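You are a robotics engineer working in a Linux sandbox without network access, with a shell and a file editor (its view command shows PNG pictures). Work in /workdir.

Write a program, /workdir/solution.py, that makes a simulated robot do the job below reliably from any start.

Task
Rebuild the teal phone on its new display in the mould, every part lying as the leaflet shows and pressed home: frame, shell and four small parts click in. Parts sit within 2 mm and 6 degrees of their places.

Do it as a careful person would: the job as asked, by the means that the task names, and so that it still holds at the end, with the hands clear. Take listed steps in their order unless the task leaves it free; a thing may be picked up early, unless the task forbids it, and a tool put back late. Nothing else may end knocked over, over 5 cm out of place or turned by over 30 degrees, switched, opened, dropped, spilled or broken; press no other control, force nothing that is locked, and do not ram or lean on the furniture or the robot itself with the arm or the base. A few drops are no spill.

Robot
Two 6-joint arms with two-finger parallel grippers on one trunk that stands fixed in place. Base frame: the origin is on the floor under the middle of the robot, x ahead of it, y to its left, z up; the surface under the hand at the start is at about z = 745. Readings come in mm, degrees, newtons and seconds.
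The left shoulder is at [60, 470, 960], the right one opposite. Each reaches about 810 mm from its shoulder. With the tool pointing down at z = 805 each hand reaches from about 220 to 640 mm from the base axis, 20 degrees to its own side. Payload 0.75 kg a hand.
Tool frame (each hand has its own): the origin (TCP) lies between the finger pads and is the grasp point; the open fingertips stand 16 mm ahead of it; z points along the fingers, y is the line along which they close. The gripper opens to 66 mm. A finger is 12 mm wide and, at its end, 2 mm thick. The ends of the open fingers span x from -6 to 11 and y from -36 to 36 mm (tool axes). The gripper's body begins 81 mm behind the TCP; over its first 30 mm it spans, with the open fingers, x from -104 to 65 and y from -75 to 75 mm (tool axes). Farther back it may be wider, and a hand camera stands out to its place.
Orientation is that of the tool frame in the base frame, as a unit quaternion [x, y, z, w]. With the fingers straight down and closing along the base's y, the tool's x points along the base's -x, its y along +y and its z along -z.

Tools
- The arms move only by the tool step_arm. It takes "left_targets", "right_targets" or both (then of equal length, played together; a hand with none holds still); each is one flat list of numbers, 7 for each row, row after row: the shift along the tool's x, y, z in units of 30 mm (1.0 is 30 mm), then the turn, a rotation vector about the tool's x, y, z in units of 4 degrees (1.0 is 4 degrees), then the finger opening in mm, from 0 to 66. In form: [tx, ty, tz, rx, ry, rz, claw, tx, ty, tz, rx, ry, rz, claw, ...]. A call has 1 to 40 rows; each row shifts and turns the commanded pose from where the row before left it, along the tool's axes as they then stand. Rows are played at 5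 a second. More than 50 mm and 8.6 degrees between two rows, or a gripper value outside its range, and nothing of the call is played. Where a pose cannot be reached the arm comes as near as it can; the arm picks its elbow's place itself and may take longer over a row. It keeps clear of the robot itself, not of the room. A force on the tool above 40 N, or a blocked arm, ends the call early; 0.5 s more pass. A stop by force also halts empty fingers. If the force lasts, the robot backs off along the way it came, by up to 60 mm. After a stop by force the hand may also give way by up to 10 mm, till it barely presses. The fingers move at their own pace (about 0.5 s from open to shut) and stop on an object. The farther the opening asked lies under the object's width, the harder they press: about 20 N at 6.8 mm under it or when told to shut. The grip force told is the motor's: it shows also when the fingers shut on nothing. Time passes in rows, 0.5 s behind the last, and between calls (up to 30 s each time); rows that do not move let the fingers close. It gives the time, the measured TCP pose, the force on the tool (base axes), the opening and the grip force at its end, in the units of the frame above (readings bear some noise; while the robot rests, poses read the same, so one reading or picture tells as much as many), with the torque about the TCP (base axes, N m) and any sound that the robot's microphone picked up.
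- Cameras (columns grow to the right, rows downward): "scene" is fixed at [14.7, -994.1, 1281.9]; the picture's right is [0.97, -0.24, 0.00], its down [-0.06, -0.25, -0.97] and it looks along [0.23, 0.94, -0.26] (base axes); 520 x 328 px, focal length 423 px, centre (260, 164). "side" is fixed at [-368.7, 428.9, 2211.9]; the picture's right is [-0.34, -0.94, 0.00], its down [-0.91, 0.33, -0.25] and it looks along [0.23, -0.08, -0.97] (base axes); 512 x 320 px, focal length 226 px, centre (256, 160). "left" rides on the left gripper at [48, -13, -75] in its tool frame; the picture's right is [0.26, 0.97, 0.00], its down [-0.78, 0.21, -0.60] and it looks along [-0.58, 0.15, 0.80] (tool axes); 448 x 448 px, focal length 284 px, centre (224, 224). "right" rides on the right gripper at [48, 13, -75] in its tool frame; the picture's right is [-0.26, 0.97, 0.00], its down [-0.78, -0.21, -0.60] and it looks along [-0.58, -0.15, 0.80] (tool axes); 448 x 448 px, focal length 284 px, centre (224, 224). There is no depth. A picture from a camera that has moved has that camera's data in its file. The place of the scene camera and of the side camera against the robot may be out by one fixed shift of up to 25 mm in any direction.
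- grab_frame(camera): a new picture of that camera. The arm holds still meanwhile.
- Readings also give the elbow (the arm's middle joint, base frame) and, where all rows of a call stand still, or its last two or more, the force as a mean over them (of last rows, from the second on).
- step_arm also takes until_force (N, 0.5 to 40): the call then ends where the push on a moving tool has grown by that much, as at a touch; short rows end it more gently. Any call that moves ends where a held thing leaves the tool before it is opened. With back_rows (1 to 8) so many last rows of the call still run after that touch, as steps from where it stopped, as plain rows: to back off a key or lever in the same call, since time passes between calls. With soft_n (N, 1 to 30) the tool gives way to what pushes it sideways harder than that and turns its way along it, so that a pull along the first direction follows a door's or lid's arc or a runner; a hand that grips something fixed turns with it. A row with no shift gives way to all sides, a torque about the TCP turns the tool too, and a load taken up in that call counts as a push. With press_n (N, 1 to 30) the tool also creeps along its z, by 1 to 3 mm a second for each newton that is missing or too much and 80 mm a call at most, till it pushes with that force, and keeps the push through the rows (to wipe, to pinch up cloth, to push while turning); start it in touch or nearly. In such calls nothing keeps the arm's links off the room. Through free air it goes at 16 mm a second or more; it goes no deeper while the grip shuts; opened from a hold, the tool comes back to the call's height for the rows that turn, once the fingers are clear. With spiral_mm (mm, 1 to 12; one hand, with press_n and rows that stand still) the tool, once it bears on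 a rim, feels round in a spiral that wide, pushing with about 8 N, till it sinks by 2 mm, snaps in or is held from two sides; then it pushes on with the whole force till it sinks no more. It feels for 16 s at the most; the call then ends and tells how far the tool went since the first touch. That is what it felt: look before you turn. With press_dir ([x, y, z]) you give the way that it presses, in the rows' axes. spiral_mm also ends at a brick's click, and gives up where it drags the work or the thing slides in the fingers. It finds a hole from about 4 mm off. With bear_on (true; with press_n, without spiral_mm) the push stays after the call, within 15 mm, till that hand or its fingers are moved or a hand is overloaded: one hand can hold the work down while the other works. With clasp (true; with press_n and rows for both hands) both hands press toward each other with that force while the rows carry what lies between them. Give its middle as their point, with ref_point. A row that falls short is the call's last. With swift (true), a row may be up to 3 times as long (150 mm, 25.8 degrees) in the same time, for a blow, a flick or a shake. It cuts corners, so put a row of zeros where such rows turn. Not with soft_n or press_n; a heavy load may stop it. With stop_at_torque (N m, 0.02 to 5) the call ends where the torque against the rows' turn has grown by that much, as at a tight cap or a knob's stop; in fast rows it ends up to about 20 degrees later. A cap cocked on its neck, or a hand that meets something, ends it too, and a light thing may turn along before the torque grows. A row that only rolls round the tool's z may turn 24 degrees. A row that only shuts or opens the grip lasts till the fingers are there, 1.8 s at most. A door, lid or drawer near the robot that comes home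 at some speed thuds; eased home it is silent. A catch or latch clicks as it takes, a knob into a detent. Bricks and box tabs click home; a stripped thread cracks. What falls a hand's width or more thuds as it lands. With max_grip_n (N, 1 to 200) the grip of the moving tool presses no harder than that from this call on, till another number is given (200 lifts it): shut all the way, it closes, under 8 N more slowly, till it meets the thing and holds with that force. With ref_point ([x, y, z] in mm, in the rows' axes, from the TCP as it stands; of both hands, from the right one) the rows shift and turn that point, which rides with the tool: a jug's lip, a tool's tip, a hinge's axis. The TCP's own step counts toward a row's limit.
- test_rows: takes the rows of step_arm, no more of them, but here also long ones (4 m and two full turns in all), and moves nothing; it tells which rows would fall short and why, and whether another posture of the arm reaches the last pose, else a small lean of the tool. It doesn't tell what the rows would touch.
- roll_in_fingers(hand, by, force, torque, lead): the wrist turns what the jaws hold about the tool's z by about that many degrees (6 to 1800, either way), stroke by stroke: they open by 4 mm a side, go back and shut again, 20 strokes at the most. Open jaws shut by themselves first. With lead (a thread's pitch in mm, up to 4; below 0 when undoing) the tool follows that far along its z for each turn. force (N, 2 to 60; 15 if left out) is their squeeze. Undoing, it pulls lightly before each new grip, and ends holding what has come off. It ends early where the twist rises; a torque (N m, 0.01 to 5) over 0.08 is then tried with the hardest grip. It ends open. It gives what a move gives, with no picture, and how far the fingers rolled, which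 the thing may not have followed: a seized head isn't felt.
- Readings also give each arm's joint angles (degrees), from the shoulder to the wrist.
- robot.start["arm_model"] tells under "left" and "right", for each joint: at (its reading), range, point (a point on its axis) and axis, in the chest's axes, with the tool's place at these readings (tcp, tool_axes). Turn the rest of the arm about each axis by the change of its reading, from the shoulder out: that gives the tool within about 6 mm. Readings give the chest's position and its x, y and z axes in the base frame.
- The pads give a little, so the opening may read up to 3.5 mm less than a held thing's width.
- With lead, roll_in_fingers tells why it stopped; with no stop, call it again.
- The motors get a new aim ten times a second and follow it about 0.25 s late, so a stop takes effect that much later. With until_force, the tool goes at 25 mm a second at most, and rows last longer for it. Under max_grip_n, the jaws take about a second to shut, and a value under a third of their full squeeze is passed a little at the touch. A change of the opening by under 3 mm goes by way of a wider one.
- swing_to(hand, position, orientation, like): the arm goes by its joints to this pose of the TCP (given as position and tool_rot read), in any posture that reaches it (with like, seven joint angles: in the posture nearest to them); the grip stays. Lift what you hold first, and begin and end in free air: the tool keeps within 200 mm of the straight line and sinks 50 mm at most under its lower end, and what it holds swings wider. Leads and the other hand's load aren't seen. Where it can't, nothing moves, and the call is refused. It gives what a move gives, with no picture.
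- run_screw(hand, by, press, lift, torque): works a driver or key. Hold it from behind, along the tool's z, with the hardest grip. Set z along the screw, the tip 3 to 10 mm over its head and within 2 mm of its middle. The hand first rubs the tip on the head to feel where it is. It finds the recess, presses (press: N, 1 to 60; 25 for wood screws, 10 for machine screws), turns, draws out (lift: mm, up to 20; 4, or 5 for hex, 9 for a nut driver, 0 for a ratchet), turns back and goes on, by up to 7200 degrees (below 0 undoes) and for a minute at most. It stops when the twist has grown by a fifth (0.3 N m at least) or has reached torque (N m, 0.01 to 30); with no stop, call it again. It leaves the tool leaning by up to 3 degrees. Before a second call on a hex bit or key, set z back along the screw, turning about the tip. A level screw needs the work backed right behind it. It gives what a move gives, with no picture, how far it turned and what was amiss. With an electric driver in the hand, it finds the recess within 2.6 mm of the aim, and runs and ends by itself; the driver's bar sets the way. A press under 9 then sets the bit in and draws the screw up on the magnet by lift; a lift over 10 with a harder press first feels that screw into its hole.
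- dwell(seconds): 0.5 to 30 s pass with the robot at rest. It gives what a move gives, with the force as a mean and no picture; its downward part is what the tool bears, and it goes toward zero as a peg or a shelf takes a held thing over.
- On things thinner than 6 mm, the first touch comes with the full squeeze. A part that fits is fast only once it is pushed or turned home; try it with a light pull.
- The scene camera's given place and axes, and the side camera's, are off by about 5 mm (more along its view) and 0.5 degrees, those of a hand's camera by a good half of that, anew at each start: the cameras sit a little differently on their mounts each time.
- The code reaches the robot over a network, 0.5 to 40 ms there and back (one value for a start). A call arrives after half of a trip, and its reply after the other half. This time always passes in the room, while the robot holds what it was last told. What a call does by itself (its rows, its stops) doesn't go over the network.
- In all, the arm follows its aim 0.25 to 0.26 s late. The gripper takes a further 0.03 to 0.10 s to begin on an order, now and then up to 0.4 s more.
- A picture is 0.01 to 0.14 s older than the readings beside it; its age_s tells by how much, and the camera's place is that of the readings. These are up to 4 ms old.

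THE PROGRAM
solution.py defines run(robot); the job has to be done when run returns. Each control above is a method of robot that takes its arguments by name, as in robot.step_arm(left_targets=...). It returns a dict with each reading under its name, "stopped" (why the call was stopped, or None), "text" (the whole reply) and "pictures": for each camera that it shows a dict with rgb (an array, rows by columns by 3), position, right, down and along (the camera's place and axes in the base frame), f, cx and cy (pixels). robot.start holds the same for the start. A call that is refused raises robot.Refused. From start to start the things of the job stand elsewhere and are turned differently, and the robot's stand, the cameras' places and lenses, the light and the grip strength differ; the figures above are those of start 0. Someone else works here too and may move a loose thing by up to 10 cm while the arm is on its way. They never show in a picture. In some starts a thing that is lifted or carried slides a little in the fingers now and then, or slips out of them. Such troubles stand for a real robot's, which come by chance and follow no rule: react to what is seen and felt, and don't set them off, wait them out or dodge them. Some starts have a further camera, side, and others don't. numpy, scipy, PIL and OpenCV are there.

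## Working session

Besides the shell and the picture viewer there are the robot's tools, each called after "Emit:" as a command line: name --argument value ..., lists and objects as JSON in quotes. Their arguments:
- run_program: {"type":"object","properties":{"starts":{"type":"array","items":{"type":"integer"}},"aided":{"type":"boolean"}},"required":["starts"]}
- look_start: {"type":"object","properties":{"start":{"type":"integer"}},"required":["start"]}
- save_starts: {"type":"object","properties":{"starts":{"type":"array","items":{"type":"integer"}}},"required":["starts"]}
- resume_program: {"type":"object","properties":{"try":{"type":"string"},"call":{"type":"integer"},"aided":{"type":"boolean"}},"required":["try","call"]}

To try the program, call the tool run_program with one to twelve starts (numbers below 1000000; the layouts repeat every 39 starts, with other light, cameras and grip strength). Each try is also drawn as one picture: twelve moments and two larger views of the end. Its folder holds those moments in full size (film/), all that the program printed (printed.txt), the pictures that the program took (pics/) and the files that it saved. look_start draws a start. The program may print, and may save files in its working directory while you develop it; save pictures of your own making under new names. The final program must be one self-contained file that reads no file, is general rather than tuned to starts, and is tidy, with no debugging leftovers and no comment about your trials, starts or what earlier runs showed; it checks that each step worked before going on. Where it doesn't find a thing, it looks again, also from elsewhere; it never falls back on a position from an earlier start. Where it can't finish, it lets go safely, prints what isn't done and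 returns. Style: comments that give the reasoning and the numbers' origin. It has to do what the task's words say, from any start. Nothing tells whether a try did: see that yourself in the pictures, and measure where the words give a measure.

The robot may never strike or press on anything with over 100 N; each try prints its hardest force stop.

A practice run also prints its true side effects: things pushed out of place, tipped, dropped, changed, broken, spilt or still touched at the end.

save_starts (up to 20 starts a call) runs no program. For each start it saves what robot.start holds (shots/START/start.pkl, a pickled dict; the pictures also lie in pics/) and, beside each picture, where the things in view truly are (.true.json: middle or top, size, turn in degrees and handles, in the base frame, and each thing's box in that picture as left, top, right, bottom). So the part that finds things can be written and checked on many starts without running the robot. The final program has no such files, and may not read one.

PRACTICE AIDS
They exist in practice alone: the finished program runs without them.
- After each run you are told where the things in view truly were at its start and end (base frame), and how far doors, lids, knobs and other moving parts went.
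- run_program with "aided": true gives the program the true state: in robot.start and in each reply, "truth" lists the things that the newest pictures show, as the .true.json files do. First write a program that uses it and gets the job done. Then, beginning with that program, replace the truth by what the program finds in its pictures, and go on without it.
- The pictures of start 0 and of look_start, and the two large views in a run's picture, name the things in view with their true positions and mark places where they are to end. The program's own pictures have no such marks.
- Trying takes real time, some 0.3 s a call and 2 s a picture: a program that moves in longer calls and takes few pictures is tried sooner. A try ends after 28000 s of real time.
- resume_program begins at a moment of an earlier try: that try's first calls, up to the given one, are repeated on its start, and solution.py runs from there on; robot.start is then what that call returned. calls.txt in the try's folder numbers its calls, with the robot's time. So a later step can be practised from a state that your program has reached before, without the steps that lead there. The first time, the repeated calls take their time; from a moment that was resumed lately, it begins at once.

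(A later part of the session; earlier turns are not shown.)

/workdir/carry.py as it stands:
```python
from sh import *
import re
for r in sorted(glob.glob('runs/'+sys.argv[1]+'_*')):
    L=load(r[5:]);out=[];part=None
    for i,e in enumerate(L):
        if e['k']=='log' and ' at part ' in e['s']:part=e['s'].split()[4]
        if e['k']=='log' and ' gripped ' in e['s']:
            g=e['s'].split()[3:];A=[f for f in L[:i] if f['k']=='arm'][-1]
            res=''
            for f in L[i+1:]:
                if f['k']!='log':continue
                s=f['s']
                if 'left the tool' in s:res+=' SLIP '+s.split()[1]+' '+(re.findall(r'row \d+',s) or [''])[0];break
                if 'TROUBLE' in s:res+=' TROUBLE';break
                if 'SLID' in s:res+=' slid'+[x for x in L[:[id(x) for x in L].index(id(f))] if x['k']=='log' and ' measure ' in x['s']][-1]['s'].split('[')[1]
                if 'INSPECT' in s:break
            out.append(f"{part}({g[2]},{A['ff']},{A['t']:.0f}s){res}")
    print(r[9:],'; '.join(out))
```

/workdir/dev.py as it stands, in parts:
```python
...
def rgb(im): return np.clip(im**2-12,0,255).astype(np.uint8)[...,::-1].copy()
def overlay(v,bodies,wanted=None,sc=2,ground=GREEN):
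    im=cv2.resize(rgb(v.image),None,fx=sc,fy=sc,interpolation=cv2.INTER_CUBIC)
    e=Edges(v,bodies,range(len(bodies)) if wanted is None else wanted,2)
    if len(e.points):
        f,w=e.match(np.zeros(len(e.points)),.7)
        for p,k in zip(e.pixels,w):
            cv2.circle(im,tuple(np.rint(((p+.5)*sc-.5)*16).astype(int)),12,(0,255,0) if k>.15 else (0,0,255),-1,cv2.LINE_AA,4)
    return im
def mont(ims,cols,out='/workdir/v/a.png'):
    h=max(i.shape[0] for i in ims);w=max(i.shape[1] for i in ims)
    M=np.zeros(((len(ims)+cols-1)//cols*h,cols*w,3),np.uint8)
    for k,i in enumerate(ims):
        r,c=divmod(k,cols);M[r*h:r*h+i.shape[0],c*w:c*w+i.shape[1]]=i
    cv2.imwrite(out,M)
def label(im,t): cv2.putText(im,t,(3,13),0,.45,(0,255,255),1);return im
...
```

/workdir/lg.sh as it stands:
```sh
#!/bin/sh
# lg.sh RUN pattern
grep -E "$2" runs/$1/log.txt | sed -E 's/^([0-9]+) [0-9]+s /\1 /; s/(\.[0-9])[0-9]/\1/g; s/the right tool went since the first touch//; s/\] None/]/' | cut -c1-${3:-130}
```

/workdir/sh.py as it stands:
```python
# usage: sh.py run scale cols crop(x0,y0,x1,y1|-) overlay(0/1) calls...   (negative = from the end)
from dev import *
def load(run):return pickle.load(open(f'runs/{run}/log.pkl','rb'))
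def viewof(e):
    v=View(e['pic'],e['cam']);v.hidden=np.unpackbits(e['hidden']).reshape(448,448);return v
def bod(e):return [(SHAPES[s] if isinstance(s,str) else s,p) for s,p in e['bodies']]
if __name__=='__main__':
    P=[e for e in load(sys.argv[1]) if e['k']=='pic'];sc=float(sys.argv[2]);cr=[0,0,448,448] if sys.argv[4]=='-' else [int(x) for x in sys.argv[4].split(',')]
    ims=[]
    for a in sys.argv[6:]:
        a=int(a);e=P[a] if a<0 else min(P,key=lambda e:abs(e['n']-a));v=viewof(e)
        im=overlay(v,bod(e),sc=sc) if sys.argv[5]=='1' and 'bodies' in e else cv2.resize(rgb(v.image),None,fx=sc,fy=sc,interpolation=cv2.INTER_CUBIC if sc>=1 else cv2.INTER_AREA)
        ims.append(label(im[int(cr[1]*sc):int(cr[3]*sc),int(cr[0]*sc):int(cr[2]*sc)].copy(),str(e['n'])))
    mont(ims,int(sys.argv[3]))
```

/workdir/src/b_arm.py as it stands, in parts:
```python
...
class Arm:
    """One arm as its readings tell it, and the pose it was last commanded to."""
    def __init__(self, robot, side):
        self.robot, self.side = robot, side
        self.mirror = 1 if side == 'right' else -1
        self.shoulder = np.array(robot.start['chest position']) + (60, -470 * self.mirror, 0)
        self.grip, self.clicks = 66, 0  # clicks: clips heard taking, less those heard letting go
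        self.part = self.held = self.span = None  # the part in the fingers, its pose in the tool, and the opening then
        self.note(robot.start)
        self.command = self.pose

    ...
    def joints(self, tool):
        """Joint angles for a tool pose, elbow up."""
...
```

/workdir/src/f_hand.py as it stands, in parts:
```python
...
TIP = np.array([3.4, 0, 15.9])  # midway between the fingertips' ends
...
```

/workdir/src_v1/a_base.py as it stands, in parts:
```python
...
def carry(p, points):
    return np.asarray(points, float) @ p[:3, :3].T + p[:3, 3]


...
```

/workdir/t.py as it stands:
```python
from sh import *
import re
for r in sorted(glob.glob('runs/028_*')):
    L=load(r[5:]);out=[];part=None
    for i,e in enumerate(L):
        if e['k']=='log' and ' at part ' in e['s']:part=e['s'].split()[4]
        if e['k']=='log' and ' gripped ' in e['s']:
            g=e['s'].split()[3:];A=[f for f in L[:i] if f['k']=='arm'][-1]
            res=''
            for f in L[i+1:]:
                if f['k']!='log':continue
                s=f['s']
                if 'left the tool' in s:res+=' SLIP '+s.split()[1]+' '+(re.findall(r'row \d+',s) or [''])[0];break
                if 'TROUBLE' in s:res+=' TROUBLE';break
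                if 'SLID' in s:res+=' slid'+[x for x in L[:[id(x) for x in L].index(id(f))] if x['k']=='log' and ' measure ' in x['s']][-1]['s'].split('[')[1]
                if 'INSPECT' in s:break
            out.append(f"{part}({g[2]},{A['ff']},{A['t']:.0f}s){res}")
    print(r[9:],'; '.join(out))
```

Emit:
run_program --starts '[12,26,29,31,42]' --aided true

```text
start 12: the program ran to its end; ended at 279 s after 256 calls; force stops 0; side effects: none; picture: runs/029_start12/film.png
truly, at the start (base frame, mm): small display middle [391.0, 335.0, 759.0], turned -68.0 degrees; main board middle [612.0, -63.0, 759.0], turned -88.0 degrees; slim battery middle [616.0, -193.0, 760.0], turned -88.0 degrees; mid frame middle [475.0, 368.0, 760.0], turned -68.0 degrees; teal phone shell middle [559.0, 401.0, 762.0], turned -68.0 degrees; panel rest middle [475.0, 368.0, 751.0], turned -68.0 degrees; display mould middle [510.0, 105.0, 758.0], turned -90.0 degrees; red phone middle [650.0, -675.0, 785.0], turned -90.0 degrees; yellow phone middle [650.0, -765.0, 785.0], turned -90.0 degrees
truly, at the end (base frame, mm): small display middle [284.0, -40.0, 768.0], turned -88.0 degrees; earpiece middle [366.0, -251.0, 760.0], turned -89.0 degrees; selfie camera middle [267.0, 15.0, 773.0], turned -87.0 degrees; vibration motor middle [301.0, 16.0, 772.0], turned -92.0 degrees; main board middle [499.0, -209.0, 759.0], turned -89.0 degrees; headphone jack middle [367.0, -349.0, 760.0], turned -89.0 degrees; slim battery middle [501.0, -339.0, 760.0], turned -89.0 degrees; mid frame middle [284.0, -40.0, 771.0], turned -88.0 degrees; shield lid middle [422.0, -256.0, 759.0], turned -89.0 degrees; loudspeaker middle [423.0, -310.0, 760.0], turned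 -89.0 degrees; teal phone shell middle [559.0, 401.0, 762.0], turned -68.0 degrees; camera glass middle [423.0, -362.0, 759.0], turned -89.0 degrees; display mould middle [284.0, -41.0, 758.0], turned -88.0 degrees; panel rest middle [475.0, 368.0, 751.0], turned -68.0 degrees; module rest middle [444.0, -282.0, 751.0], turned -89.0 degrees

start 26: the program ran to its end; ended at 170 s after 156 calls; force stops 0; side effects: none; picture: runs/029_start26/film.png
truly, at the start (base frame, mm): small display middle [418.0, 362.0, 759.0], turned -67.0 degrees; earpiece middle [415.0, -91.0, 760.0], turned -68.0 degrees; selfie camera middle [432.0, -134.0, 760.0], turned -68.0 degrees; vibration motor middle [398.0, -49.0, 760.0], turned -68.0 degrees; main board middle [524.0, -4.0, 759.0], turned -68.0 degrees; charging board middle [545.0, -56.0, 760.0], turned -68.0 degrees; slim battery middle [573.0, -124.0, 760.0], turned -68.0 degrees; mid frame middle [500.0, 397.0, 760.0], turned -67.0 degrees; main camera middle [450.0, -28.0, 760.0], turned -68.0 degrees; shield lid middle [469.0, -76.0, 759.0], turned -68.0 degrees; loudspeaker middle [490.0, -126.0, 760.0], turned -68.0 degrees; teal phone shell middle [583.0, 433.0, 762.0], turned -67.0 degrees; camera glass middle [509.0, -174.0, 759.0], turned -68.0 degrees; panel rest middle [500.0, 397.0, 751.0], turned -67.0 degrees; module rest middle [499.0, -92.0, 751.0], turned -68.0 degrees; display mould middle [610.0, 155.0, 758.0], turned -90.0 degrees
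truly, at the end (base frame, mm): small display middle [296.0, -48.0, 768.0], turned -84.0 degrees; earpiece middle [355.0, -247.0, 760.0], turned -80.0 degrees; selfie camera middle [362.0, -292.0, 760.0], turned -80.0 degrees; main board middle [480.0, -185.0, 759.0], turned -80.0 degrees; charging board middle [490.0, -240.0, 760.0], turned -80.0 degrees; headphone jack middle [371.0, -343.0, 760.0], turned -80.0 degrees; slim battery middle [502.0, -313.0, 760.0], turned -80.0 degrees; mid frame middle [350.0, 3.0, 762.0], turned -89.0 degrees; shield lid middle [411.0, -243.0, 759.0], turned -80.0 degrees; loudspeaker middle [420.0, -297.0, 760.0], turned -80.0 degrees; teal phone shell middle [583.0, 433.0, 762.0], turned -67.0 degrees; camera glass middle [429.0, -348.0, 759.0], turned -80.0 degrees; display mould middle [296.0, -47.0, 758.0], turned -84.0 degrees; module rest middle [437.0, -265.0, 751.0], turned -80.0 degrees

start 29: the program ran to its end; ended at 106 s after 91 calls; force stops 0; side effects: none; picture: runs/029_start29/film.png
truly, at the start (base frame, mm): small display middle [343.0, 434.0, 759.0], turned -106.0 degrees; earpiece middle [393.0, -98.0, 760.0], turned -76.0 degrees; selfie camera middle [405.0, -143.0, 760.0], turned -76.0 degrees; vibration motor middle [382.0, -54.0, 760.0], turned -76.0 degrees; main board middle [513.0, -26.0, 759.0], turned -76.0 degrees; charging board middle [527.0, -80.0, 760.0], turned -76.0 degrees; headphone jack middle [418.0, -193.0, 760.0], turned -76.0 degrees; slim battery middle [545.0, -152.0, 760.0], turned -76.0 degrees; mid frame middle [429.0, 409.0, 760.0], turned -106.0 degrees; main camera middle [436.0, -40.0, 760.0], turned -76.0 degrees; shield lid middle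 [449.0, -90.0, 759.0], turned -76.0 degrees; loudspeaker middle [462.0, -142.0, 760.0], turned -76.0 degrees; teal phone shell middle [516.0, 384.0, 762.0], turned -106.0 degrees; module rest middle [477.0, -110.0, 751.0], turned -76.0 degrees; display mould middle [510.0, 155.0, 758.0], turned -90.0 degrees; panel rest middle [429.0, 409.0, 751.0], turned -106.0 degrees
truly, at the end (base frame, mm): small display middle [332.0, 59.0, 764.0], turned -97.0 degrees; earpiece middle [354.0, -239.0, 760.0], turned -82.0 degrees; selfie camera middle [360.0, -285.0, 760.0], turned -82.0 degrees; main board middle [481.0, -182.0, 759.0], turned -82.0 degrees; charging board middle [489.0, -237.0, 760.0], turned -82.0 degrees; headphone jack middle [367.0, -337.0, 760.0], turned -82.0 degrees; slim battery middle [498.0, -311.0, 760.0], turned -82.0 degrees; mid frame middle [429.0, 409.0, 760.0], turned -106.0 degrees; shield lid middle [410.0, -238.0, 759.0], turned -82.0 degrees; loudspeaker middle [417.0, -291.0, 760.0], turned -82.0 degrees; teal phone shell middle [516.0, 384.0, 762.0], turned -106.0 degrees; camera glass middle [424.0, -343.0, 759.0], turned -82.0 degrees; display mould middle [295.0, -38.0, 758.0], turned -88.0 degrees; module rest middle [435.0, -261.0, 751.0], turned -82.0 degrees; red phone middle [650.0, -625.0, 785.0], turned -90.0 degrees; panel rest middle [429.0, 409.0, 751.0], turned -106.0 degrees

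start 31: the program ran to its end; ended at 365 s after 388 calls; force stops 0; side effects: none; picture: runs/029_start31/film.png
truly, at the start (base frame, mm): small display middle [468.0, 397.0, 759.0], turned -115.0 degrees; main board middle [620.0, -91.0, 759.0], turned -109.0 degrees; slim battery middle [578.0, -214.0, 760.0], turned -109.0 degrees; mid frame middle [549.0, 359.0, 760.0], turned -115.0 degrees; teal phone shell middle [631.0, 321.0, 762.0], turned -115.0 degrees; red phone middle [650.0, -675.0, 785.0], turned -90.0 degrees; yellow phone middle [650.0, -765.0, 785.0], turned -90.0 degrees; display mould middle [510.0, 105.0, 758.0], turned -90.0 degrees
truly, at the end (base frame, mm): small display middle [307.0, -27.0, 768.0], turned -87.0 degrees; earpiece middle [368.0, -247.0, 760.0], turned -90.0 degrees; selfie camera middle [289.0, 28.0, 773.0], turned -87.0 degrees; vibration motor middle [322.0, 29.0, 772.0], turned -84.0 degrees; main board middle [502.0, -207.0, 759.0], turned -90.0 degrees; headphone jack middle [368.0, -346.0, 760.0], turned -90.0 degrees; slim battery middle [502.0, -337.0, 760.0], turned -90.0 degrees; mid frame middle [307.0, -27.0, 771.0], turned -87.0 degrees; main camera middle [424.0, -201.0, 760.0], turned -90.0 degrees; shield lid middle [424.0, -253.0, 759.0], turned -90.0 degrees; loudspeaker middle [424.0, -307.0, 760.0], turned -90.0 degrees; teal phone shell middle [631.0, 321.0, 762.0], turned -115.0 degrees; camera glass middle [424.0, -359.0, 759.0], turned -90.0 degrees; display mould middle [307.0, -27.0, 758.0], turned -87.0 degrees; panel rest middle [549.0, 359.0, 751.0], turned -115.0 degrees; module rest middle [446.0, -279.0, 751.0], turned -90.0 degrees

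start 42: the program ran to its end; ended at 104 s after 92 calls; force stops 0; side effects: none; picture: runs/029_start42/film.png
truly, at the start (base frame, mm): small display middle [402.0, 362.0, 759.0], turned -109.0 degrees; earpiece middle [458.0, -105.0, 760.0], turned -95.0 degrees; main board middle [595.0, -78.0, 759.0], turned -95.0 degrees; charging board middle [590.0, -133.0, 760.0], turned -95.0 degrees; headphone jack middle [448.0, -202.0, 760.0], turned -95.0 degrees; slim battery middle [583.0, -207.0, 760.0], turned -95.0 degrees; mid frame middle [487.0, 333.0, 760.0], turned -109.0 degrees; main camera middle [518.0, -64.0, 760.0], turned -95.0 degrees; shield lid middle [513.0, -116.0, 759.0], turned -95.0 degrees; loudspeaker middle [508.0, -170.0, 760.0], turned -95.0 degrees; teal phone shell middle [572.0, 303.0, 762.0], turned -109.0 degrees; camera glass middle [503.0, -222.0, 759.0], turned -95.0 degrees; display mould middle [510.0, 105.0, 758.0], turned -90.0 degrees; panel rest middle [487.0, 333.0, 751.0], turned -109.0 degrees; module rest middle [532.0, -144.0, 751.0], turned -95.0 degrees
truly, at the end (base frame, mm): small display middle [353.0, 227.0, 746.0], turned -102.0 degrees; earpiece middle [366.0, -238.0, 760.0], turned -89.0 degrees; selfie camera middle [367.0, -284.0, 760.0], turned -89.0 degrees; main board middle [499.0, -196.0, 759.0], turned -89.0 degrees; charging board middle [500.0, -252.0, 760.0], turned -89.0 degrees; headphone jack middle [367.0, -336.0, 760.0], turned -89.0 degrees; slim battery middle [501.0, -326.0, 760.0], turned -89.0 degrees; mid frame middle [487.0, 333.0, 760.0], turned -109.0 degrees; shield lid middle [422.0, -243.0, 759.0], turned -89.0 degrees; loudspeaker middle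 [423.0, -297.0, 760.0], turned -89.0 degrees; teal phone shell middle [572.0, 303.0, 762.0], turned -109.0 degrees; camera glass middle [424.0, -349.0, 759.0], turned -89.0 degrees; panel rest middle [487.0, 333.0, 751.0], turned -109.0 degrees; module rest middle [444.0, -269.0, 751.0], turned -89.0 degrees; display mould middle [284.0, -42.0, 758.0], turned -88.0 degrees; phone leaflet middle [772.0, 174.0, 878.0], turned -89.0 degrees
```

```bash
cd /workdir; cp t.py carry.py; sed -i "s/runs\/028_\*/runs\/'+sys.argv[1]+'_*/" carry.py; python3 carry.py 029
```

```text
start12 display(-0.30,31.0,100s); frame(-0.01,32.2,142s); vib(0.05,6.4,212s); selfie(-0.96,5.4,254s)
start26 display(-0.04,24.5,104s); frame(-0.67,23.8,163s) SLIP 170s row 23
start29 display(-1.02,30.9,99s) SLIP 105s row 21
start31 display(0.31,32.3,98s); frame(-1.11,31.9,141s); vib(-0.53,24.9,207s); selfie(-1.44,25.4,292s)
start42 display(0.01,32.6,99s) SLIP 104s row 9
```

```bash
cd /workdir
cat > mm.py <<'E'
# mm.py scale cols crop run:call ...
from sh import *
sc=float(sys.argv[1]);cr=[0,0,448,448] if sys.argv[3]=='-' else [int(x) for x in sys.argv[3].split(',')];ims=[];C={}
for a in sys.argv[4:]:
    r,n=a.split(':');ov=n.endswith('o');n=int(n.rstrip('o'));r=r.replace('_','_start')
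    if r not in C:C={r:[e for e in load(r) if e['k']=='pic']}
    e=min(C[r],key=lambda e:abs(e['n']-n));v=viewof(e)
    im=overlay(v,bod(e),sc=sc) if ov and 'bodies' in e else cv2.resize(rgb(v.image),None,fx=sc,fy=sc,interpolation=cv2.INTER_CUBIC if sc>=1 else cv2.INTER_AREA)
    if not ov:im=(255*(im/255.)**.75).astype(np.uint8)
    ims.append(label(im[int(cr[1]*sc):int(cr[3]*sc),int(cr[0]*sc):int(cr[2]*sc)].copy(),f"{r[-2:]}:{e['n']}"))
mont(ims,int(sys.argv[2]))
E
python3 mm.py 0.72 4 - 028_12:93 028_12:95 028_31:91 028_31:95 028_29:94 028_29:159 028_29:163 028_29:165 028_26:238 028_26:240 028_42:363 028_42:365 028_40:379 028_2:536 028_44:491 028_43:780
```

```text
(no output)
```

View /workdir/v/a.png

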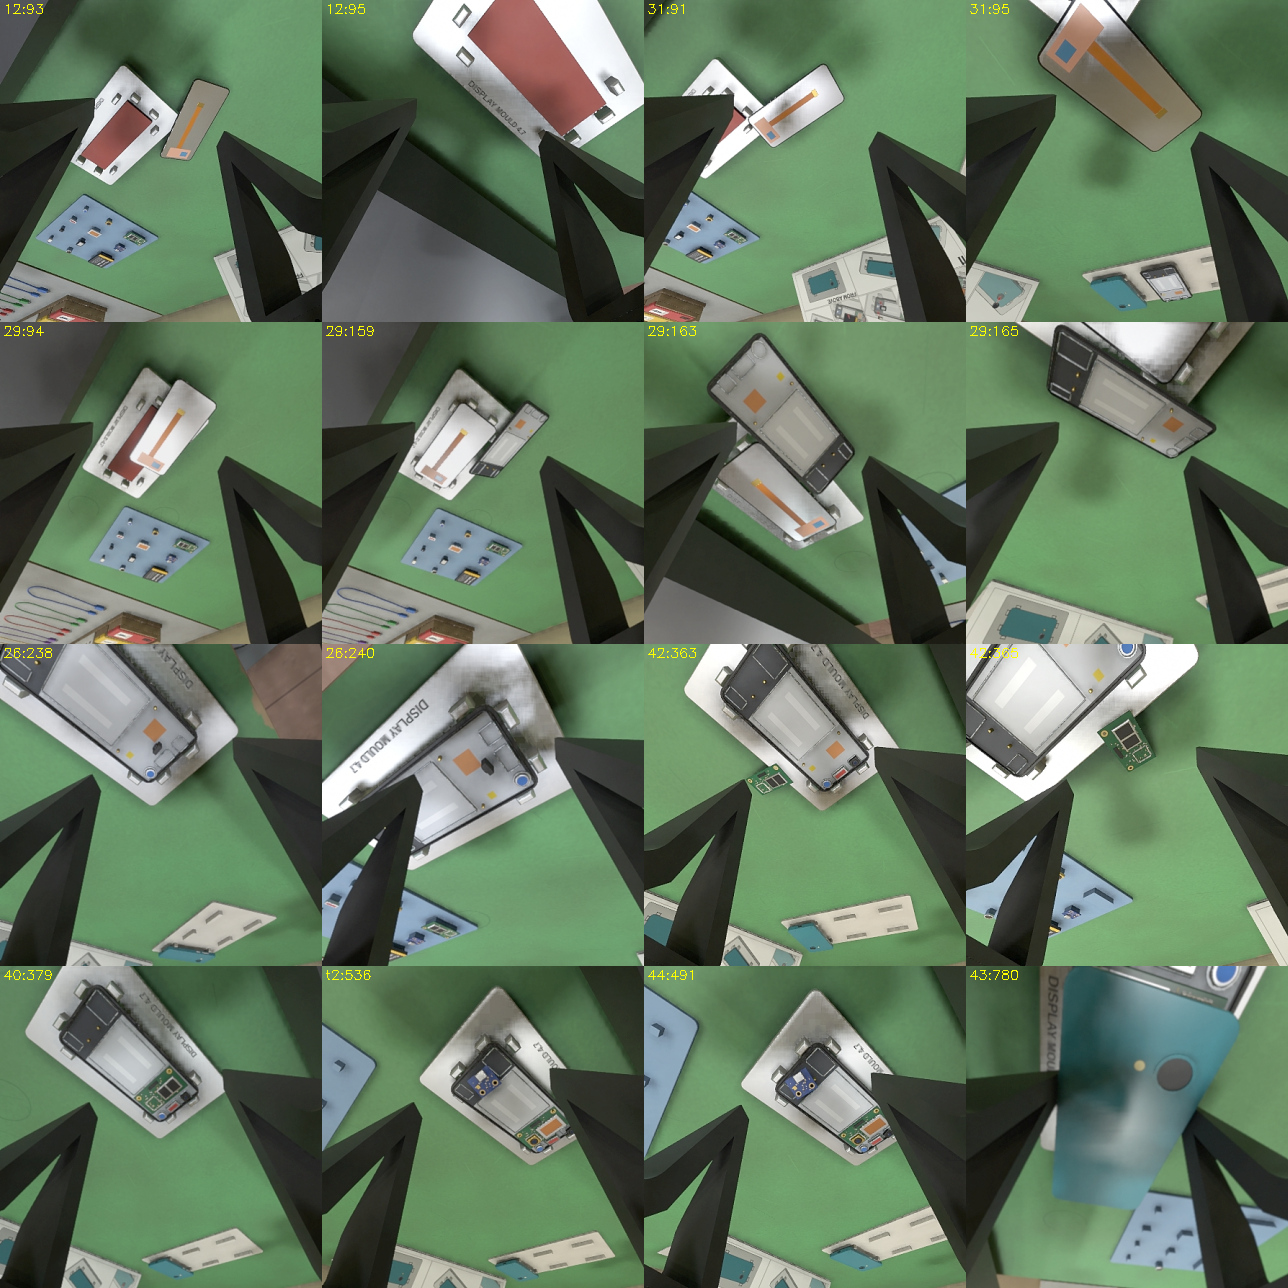

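```bash
cd /workdir; r(){ echo "== $1"; ./lg.sh 028_start$1 "." 125 | awk -v a=$2 -v b=$3 '$1>=a && $1<=b' | grep -vE "$4" | sed -E 's/ sd \[.*//; s/T \[[^]]*\] yaw [-0-9.]*//'; }; r 2 392 428 "measure|fix mod"; r 2 508 533 "fix mod"; r 44 464 488 "fix mod"; r 40 362 376 "fix"; r 43 655 692 "zzz"; r 43 765 781 zzz
```

```text
== 2
401 at part shield [0.5 1.1 0.4 0.0 0.0 -0.3] -0.6 -4.5
403 gripped -0.3 0.5 -0.3 0.0
407 fix mould 5 0.8 536 [-0.5 -0.0 -0.5 -0.2 -0.4 -0.1]
410 fix mould 9 0.9 405 [0.3 -0.1 -0.3 0.1 -0.5 0.1]
415 at lead shield [-0.4 0.4 1.7] -0.2
417 down [-0.7 0.5 0.8] 3.9
418   push [-0.8 0.5 0.3] 5.3
419   push [-0.7 0.5 0.2] 9.0
420 relaxed [-0.6 0.4 0.5] -2.2
421 fix mould 9 0.8 341 [0.6 0.3 0.0 -0.0 -0.3 -0.0]
421 seen [-0.7 0.2 0.4]  tilt 1 [772.0, 775.0]
426 fix mould 5 0.6 416 [0.8 -0.0 0.6 0.1 0.3 -0.1]
428 fix mould 5 0.6 529 [0.7 0.2 -0.3 -0.4 0.5 -0.0]
428 phone 0.5 [-0.0 0.0 -0.0 0.0 -0.0 -0.1]
428 INSPECT shield 0.9 [-0.3 0.0 1.7 0.6 4.0 -1.1] 0.6 2.4  tilt 5 [773.0, 777.0]
== 2
509 fix mould 9 0.8 223 [0.3 0.0 0.3 -0.2 0.2 0.0]
509 measure charge 0.6 69 [0.0 -0.1 0.0 0.0 0.7 0.1]
509 measure charge 0.6 68 [-0.4 -0.0 0.8 0.0 2.0 0.0]
514 at lead charge [0.2 -0.2 2.5] -1.8
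516 down [-0.2 0.2 1.8] 3.8
517   push [-1.0 0.6 1.8] 6.2
518 relaxed [-0.7 0.3 0.9] -4.9
519 fix mould 9 0.7 195 [0.0 -0.0 0.6 -0.3 -0.1 0.0]
519 measure charge 0.8 91 [0.6 -0.0 0.2 0.0 -0.0 0.1]
519 measure charge 0.8 90 [0.3 -0.0 0.9 0.0 0.8 0.1]
519 seen [-0.1 0.3 0.7]  tilt 1 [771.0, 776.0]
524 fix mould 5 0.5 200 [1.7 -0.8 1.3 0.6 0.1 0.4]
524 TROUBLE charge Trouble the mould is not where it was
527 sight mould 0.7 [269.7 -45.2 745.0] -92.0
527 fix mould 16 0.6 690 [3.8 -8.1 0.8 0.0 -0.1 4.7]
529 fix mould 5 0.5 647 [0.2 -0.7 1.3 -0.0 -0.3 0.3]
531 fix mould 9 0.5 202 [0.4 -0.9 1.9 0.0 0.0 -0.7]
533 fix mould 9 0.6 520 [0.0 0.7 1.8 -0.5 -0.2 -0.3]
533 phone 0.7 [-0.0 0.0 0.0 0.0 -0.0 -0.0]
533 measure charge 0.2 81 [-0.7 -2.4 1.0 -2.1 4.4 -6.4]
533 TROUBLE charge Astray [271.6 -98.3 770.6]
== 44
466 fix mould 5 0.9 273 [0.0 0.3 0.1 0.0 -0.0 -0.3]
466 measure charge 0.5 63 [0.1 -0.1 0.0 0.0 1.0 0.0]
466 measure charge 0.5 64 [-0.3 -0.0 0.8 0.0 2.9 0.0]
469 fix mould 9 0.9 259 [-0.0 0.0 0.1 -0.1 -0.0 -0.1]
469 measure charge 0.5 62 [0.1 -0.1 0.1 0.0 0.8 0.1]
469 measure charge 0.5 62 [-0.2 -0.0 0.9 0.0 1.9 0.0]
475 at lead charge [0.2 0.1 2.7] 0.2
477 down [-0.5 0.5 1.4] 4.2
478   push [-0.5 0.5 0.5] 5.1
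479 relaxed [-0.6 0.5 0.5] -1.2
480 fix mould 9 0.8 206 [0.3 0.2 0.1 -0.1 -0.1 0.0]
480 measure charge 0.6 74 [0.3 -0.0 0.1 0.0 0.1 0.0]
480 measure charge 0.7 79 [-0.0 -0.0 0.9 0.0 1.3 0.0]
480 seen [-0.2 0.2 0.5]  tilt 1 [771.0, 775.0]
486 fix mould 5 0.9 341 [0.8 -0.4 -0.1 0.0 0.4 -0.2]
488 fix mould 5 0.8 684 [0.3 0.4 0.0 0.0 0.2 -0.1]
488 phone 0.8 [0.2 0.0 0.0 0.0 0.0 -0.0]
488 measure charge 0.3 119 [-0.4 3.2 1.5 -4.0 9.6 -10.3]
488 TROUBLE charge Astray [290.8 -84.4 770.3]
== 40
368 at lead main [-0.0 -0.3 2.8] -3.2
374 down [-1.3 0.3 0.2] 4.6
375   push [-1.3 0.3 0.2] 5.7
376 TEXT ['stopped (right hand): the held thing left the tool; the commanded pose is now the measured one'] stopped (right ha
376 TROUBLE main Astray [300.1 -1.8 775.8]
== 43
658 sight panels 0.7 [503.0 317.3 745.0] -84.0
658 fix panels 16 0.9 438 [2.6 -3.6 -0.0 -0.1 0.1 2.9]
660 fix panels 5 0.8 283 [-0.2 0.0 0.1 -0.1 0.1 -0.1]
660 now panels [505.9 318.7 743.9] -81.1 [0.0 0.0 0.2 1.7 0.6 -1.0]
662 fix mould 5 0.6 547 [-0.4 0.3 -0.1 0.0 -0.5 -0.3]
664 fix panels 9 1.0 50 [0.5 -0.0 0.2 -0.0 -0.0 0.0]
664 measure shell 0.8 106 [0.0 0.2 -0.0 0.0 -0.0 0.1]
667 fix panels 9 0.9 182 [-0.2 0.0 -0.3 -0.1 -0.2 -0.0]
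667 measure shell 0.8 127 [-0.0 -0.1 -0.0 -0.0 0.0 -0.1]
677 at part shell [-1.2 2.1 -6.1 -1.0 -0.4 -0.2] 0.0 -5.9
681 TROUBLE shell Astray [595.0 332.3 756.9]
684 guess shell 0.5 [593.0 332.3 753.0] -82.5
686 fix panels 5 0.9 87 [0.0 -0.0 0.0 0.0 0.0 -0.0]
686 close shell 0.6 [-8.3 90.1 9.1] 0.0
688 fix panels 5 0.8 78 [-0.3 -0.0 0.1 -0.0 0.0 0.0]
688 close shell 0.5 [-22.4 88.3 9.2] 0.0
688 measure shell 0.4 173 [3.5 2.0 -13.7 -4.2 -0.7 -0.1]
688 STRAY shell panels [-10.3 90.0 13.3] [-4.2 -0.7 -0.0] -0.0 floor 13.0  tilt 0 [758.0, 76
690 fix mould 5 0.6 533 [-0.3 0.0 0.0 0.1 -0.5 -0.0]
692 fix panels 9 0.7 62 [0.3 0.1 -0.0 0.0 -0.0 0.1]
692 measure shell 0.2 43 [2.1 0.6 -0.0 -0.0 -0.0 0.2]
692 TROUBLE shell Astray [593.3 342.2 757.1]
== 43
767 at lead shell [-0.1 0.2 3.0] -0.3
770 down [-0.1 0.0 -1.0] 0.0
771   push [-0.1 -0.0 -1.4] 2.9
772   push [-0.1 -0.0 -1.5] 5.1
773   push [-0.3 -0.1 -2.4] 6.2
774   push [-1.8 -0.4 -5.3] 4.6
775 relaxed [-1.4 -0.0 -5.3] -3.3
776 fix mould 9 0.8 60 [0.1 0.0 0.3 0.0 -0.0 -0.0]
776 measure shell 0.0 8 [0.0 0.0 0.1 0.0 -3.9 0.0]
776 measure shell 0.3 39 [-1.4 0.1 7.1 0.1 3.1 0.0]
776 seen [-1.4 -0.2 -5.7]  tilt 2 [769.0, 782.0]
780 fix mould 9 0.4 31 [0.0 0.0 -0.1 0.0 -0.0 0.0]
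780 TROUBLE shell Trouble the mould is not where it was
```

```bash
cd /workdir; python3 mm.py 0.95 3 - 028_0:273o 028_0:308o 028_2:419 028_2:426 028_44:467 028_44:480 028_43:675o 028_43:678o 028_43:780o
```

```text
(no output)
```

View /workdir/v/a.png

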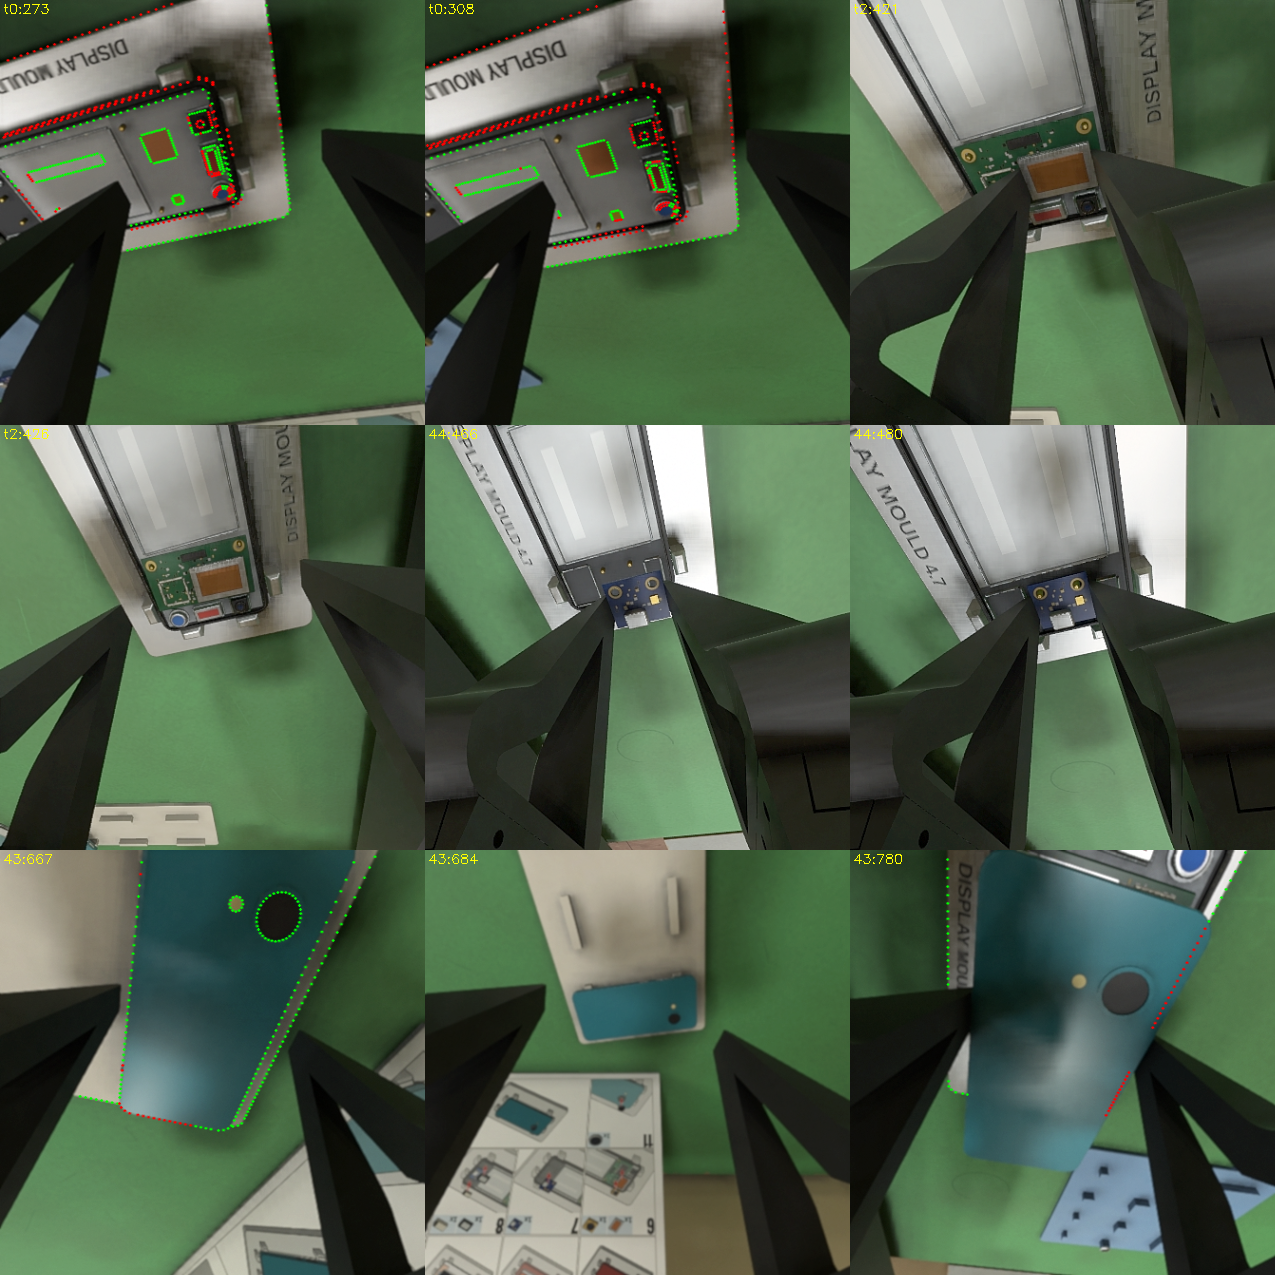

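```bash
cd /workdir; cat > al.py <<'E'
# al.py run a b : arm log between calls
from sh import *
L=load(sys.argv[1].replace('_','_start'));a,b=int(sys.argv[2]),int(sys.argv[3])
class R:start={'chest position':[0,0,959.9]}
for e in L:
    if e['k']=='arm' and a<=e['n']<=b:
        A=Arm.__new__(Arm);A.shoulder=np.array([60,-470 if e['h']=='right' else 470,959.9])
        print(e['n'],np.round(carry(e['tool'],TIP),1),'F',e['F'],'op',e['op'],e['ff'],'lag',np.round(A.joints(e['cmd'])-A.joints(e['pose']),2))
    if e['k']=='truth' and a<=e['n']<=b and len(sys.argv)>4:
        print(e['n'],[(t['name'][-7:],t['centre'],t['tilt']) for t in e['things'] if any(k in t['name'] for k in sys.argv[4:])])
E
python3 al.py 028_2 415 428 frame mould; echo; python3 al.py 028_44 475 486 frame charging; echo; python3 al.py 028_43 666 679
```

```text
415 [257.2 -10.3 772. ] F [1.4 0.8 2.2] op 24.9 9.2 lag [ 0.12 -0.43  0.14 -0.03 -0.26  0.16]
416 [257.2 -10.1 771.5] F [0.8 0.7 4. ] op 24.9 8.7 lag [ 0.17 -0.4   0.31 -0.16 -0.41  0.28]
417 [257.3 -10.  771.1] F [2.2 2.8 6.3] op 24.9 9.3 lag [ 0.1  -0.33  0.35  0.08 -0.36  0.08]
418 [257.4 -10.  770.5] F [0.9 3.6 7.7] op 24.9 9.0 lag [ 0.13 -0.14  0.27  0.03 -0.06  0.15]
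419 [257.4 -10.  770.5] F [ 3.   4.8 11.4] op 24.9 9.6 lag [ 0.16  0.13  0.16 -0.02  0.2   0.21]
420 [257.3 -10.1 770.8] F [0.2 2.5 0.2] op 24.9 9.5 lag [-0.01 -1.18 -0.43 -0.08 -0.03 -0.1 ]
421 [('d frame', [270.0, -48.0, 771.0], 0), ('y mould', [271.0, -48.0, 758.0], 0)]
422 [256.6  -9.9 770.5] F [-1.9 -0.7  1.2] op 30.7 0.0 lag [-0.08 -1.2  -0.36 -0.08 -0.07 -0.17]
423 [256.5  -8.6 774.9] F [ 3.2  9.6 -2.3] op 32.0 0.1 lag [-0.17 -2.01 -0.33 -0.03  0.11 -0.29]
424 [256.4  -8.9 790.9] F [ 0.4  1.3 -5.3] op 32.0 0.1 lag [-0.2  -2.06 -0.86  0.04  0.25 -0.36]
425 [259.3 -19.7 804. ] F [ 3.8  9.9 -3.9] op 66.0 0.1 lag [-0.23 -1.96 -0.13  0.31  0.05 -0.49]
426 [('d frame', [271.0, -48.0, 771.0], 0), ('y mould', [271.0, -48.0, 758.0], 0)]
427 [259.7  -0.1 810.3] F [-1.5 -5.2  0.5] op 66.0 0.1 lag [ 0.16 -0.32 -1.02 -0.    0.34  0.19]
428 [('d frame', [271.0, -48.0, 771.0], 0), ('y mould', [271.0, -48.0, 758.0], 0)]

475 [290.3 -84.4 772.2] F [-0.3  0.7  2.7] op 21.7 9.0 lag [ 0.1  -0.14 -0.31  0.06  0.18 -0.19]
476 [290.4 -84.1 771.8] F [ 1.  -0.3  4.6] op 21.7 9.1 lag [ 0.17  0.02 -0.21 -0.09 -0.06 -0.02]
477 [290.7 -83.7 770.9] F [0.7 0.  6.7] op 21.6 8.0 lag [ 0.11  0.15 -0.21  0.12  0.01 -0.21]
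478 [290.7 -83.7 770. ] F [-0.3 -1.2  7.6] op 21.6 8.0 lag [ 0.11  0.18 -0.13  0.14  0.14 -0.21]
479 [290.7 -83.6 770. ] F [-1.2 -1.2  1.2] op 21.6 8.2 lag [-0.   -1.09 -0.49  0.06  0.22 -0.31]
480 [('g board', [290.0, -84.0, 773.0], 1), ('d frame', [285.0, -35.0, 771.0], 0)]
481 [290.8 -83.6 770.4] F [ 0.2 -1.1 -0.4] op 22.3 0.0 lag [ 0.02 -1.07 -0.42  0.06  0.14 -0.2 ]
482 [290.3 -84.2 772.7] F [ 1.6  1.7 -4.6] op 22.3 0.1 lag [ 0.04 -2.11 -0.36 -0.02 -0.06 -0.2 ]
483 [290.2 -84.8 776.2] F [ 0.8  0.9 -5.2] op 22.3 0.0 lag [ 0.02 -2.09 -0.3   0.08 -0.32 -0.27]
484 [291.5 -83.4 793.2] F [ 0.9  0.1 -4.2] op 22.4 0.1 lag [ 0.03 -1.91 -0.72  0.2   0.06 -0.42]
485 [290.4 -69.7 805.5] F [ 1.   0.8 -1.6] op 66.0 0.2 lag [-0.05 -1.26 -0.6   0.2   0.05 -0.39]
486 [('g board', [294.0, -85.0, 775.0], 13), ('d frame', [286.0, -36.0, 771.0], 0)]

666 [596.6 334.8 770.2] F [ 7.1 -1.2 -3.5] op 65.3 0.0 lag [ 0.06 -2.44 -0.38 -0.06 -0.31 -0.  ]
668 [598.4 334.4 771.7] F [ 7.7 -1.5 -2.3] op 65.3 0.1 lag [-0.07 -2.12 -0.04  0.   -0.63 -0.14]
669 [600.1 333.8 770.8] F [ 9.8 -2.6 -2.3] op 65.3 0.0 lag [-0.16 -2.05  0.47  0.   -0.69 -0.23]
670 [597.5 334.2 766.3] F [10.1 -1.7 -1.9] op 65.3 0.0 lag [-0.23 -2.04  0.32 -0.04 -0.66 -0.28]
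671 [596.5 332.9 762.9] F [ 9.1 -2.7 -1.4] op 65.3 0.0 lag [-0.25 -2.04  0.43  0.02 -0.67 -0.31]
672 [594.6 332.7 759.8] F [ 9.5 -1.7 -2.7] op 65.3 0.0 lag [-0.21 -2.02  0.18 -0.03 -0.54 -0.27]
673 [594.7 332.2 759.7] F [10.9 -4.  -2.4] op 65.3 0.1 lag [-0.21 -1.9   0.1   0.02 -0.48 -0.28]
674 [595.1 332.3 759.7] F [ 7.4 -2.1 -1.1] op 65.3 0.1 lag [-0.23 -1.9   0.29  0.02 -0.67 -0.3 ]
675 [595.1 332.3 759.8] F [ 5.4 -0.1 -0.5] op 65.3 0.1 lag [-0.23 -1.84  0.39  0.02 -0.82 -0.3 ]
676 [595.1 332.1 759. ] F [ 7.7 -1.  -1.1] op 65.3 0.0 lag [-0.23 -1.67  0.06  0.02 -0.41 -0.3 ]
677 [597.6 331.3 765. ] F [12.7 -3.  -3.9] op 65.3 0.1 lag [-0.03 -2.16 -0.25 -0.06 -0.05  0.06]
678 [597.4 331.3 765.1] F [ 5.7 -2.1 -2.6] op 0.0 0.0 lag [-0.05 -2.03 -0.5  -0.    0.17  0.02]
679 [597.2 331.3 764.8] F [12.1 -3.6 -3.8] op 65.6 0.1 lag [-0.04 -2.01 -0.59 -0.    0.25  0.02]
```

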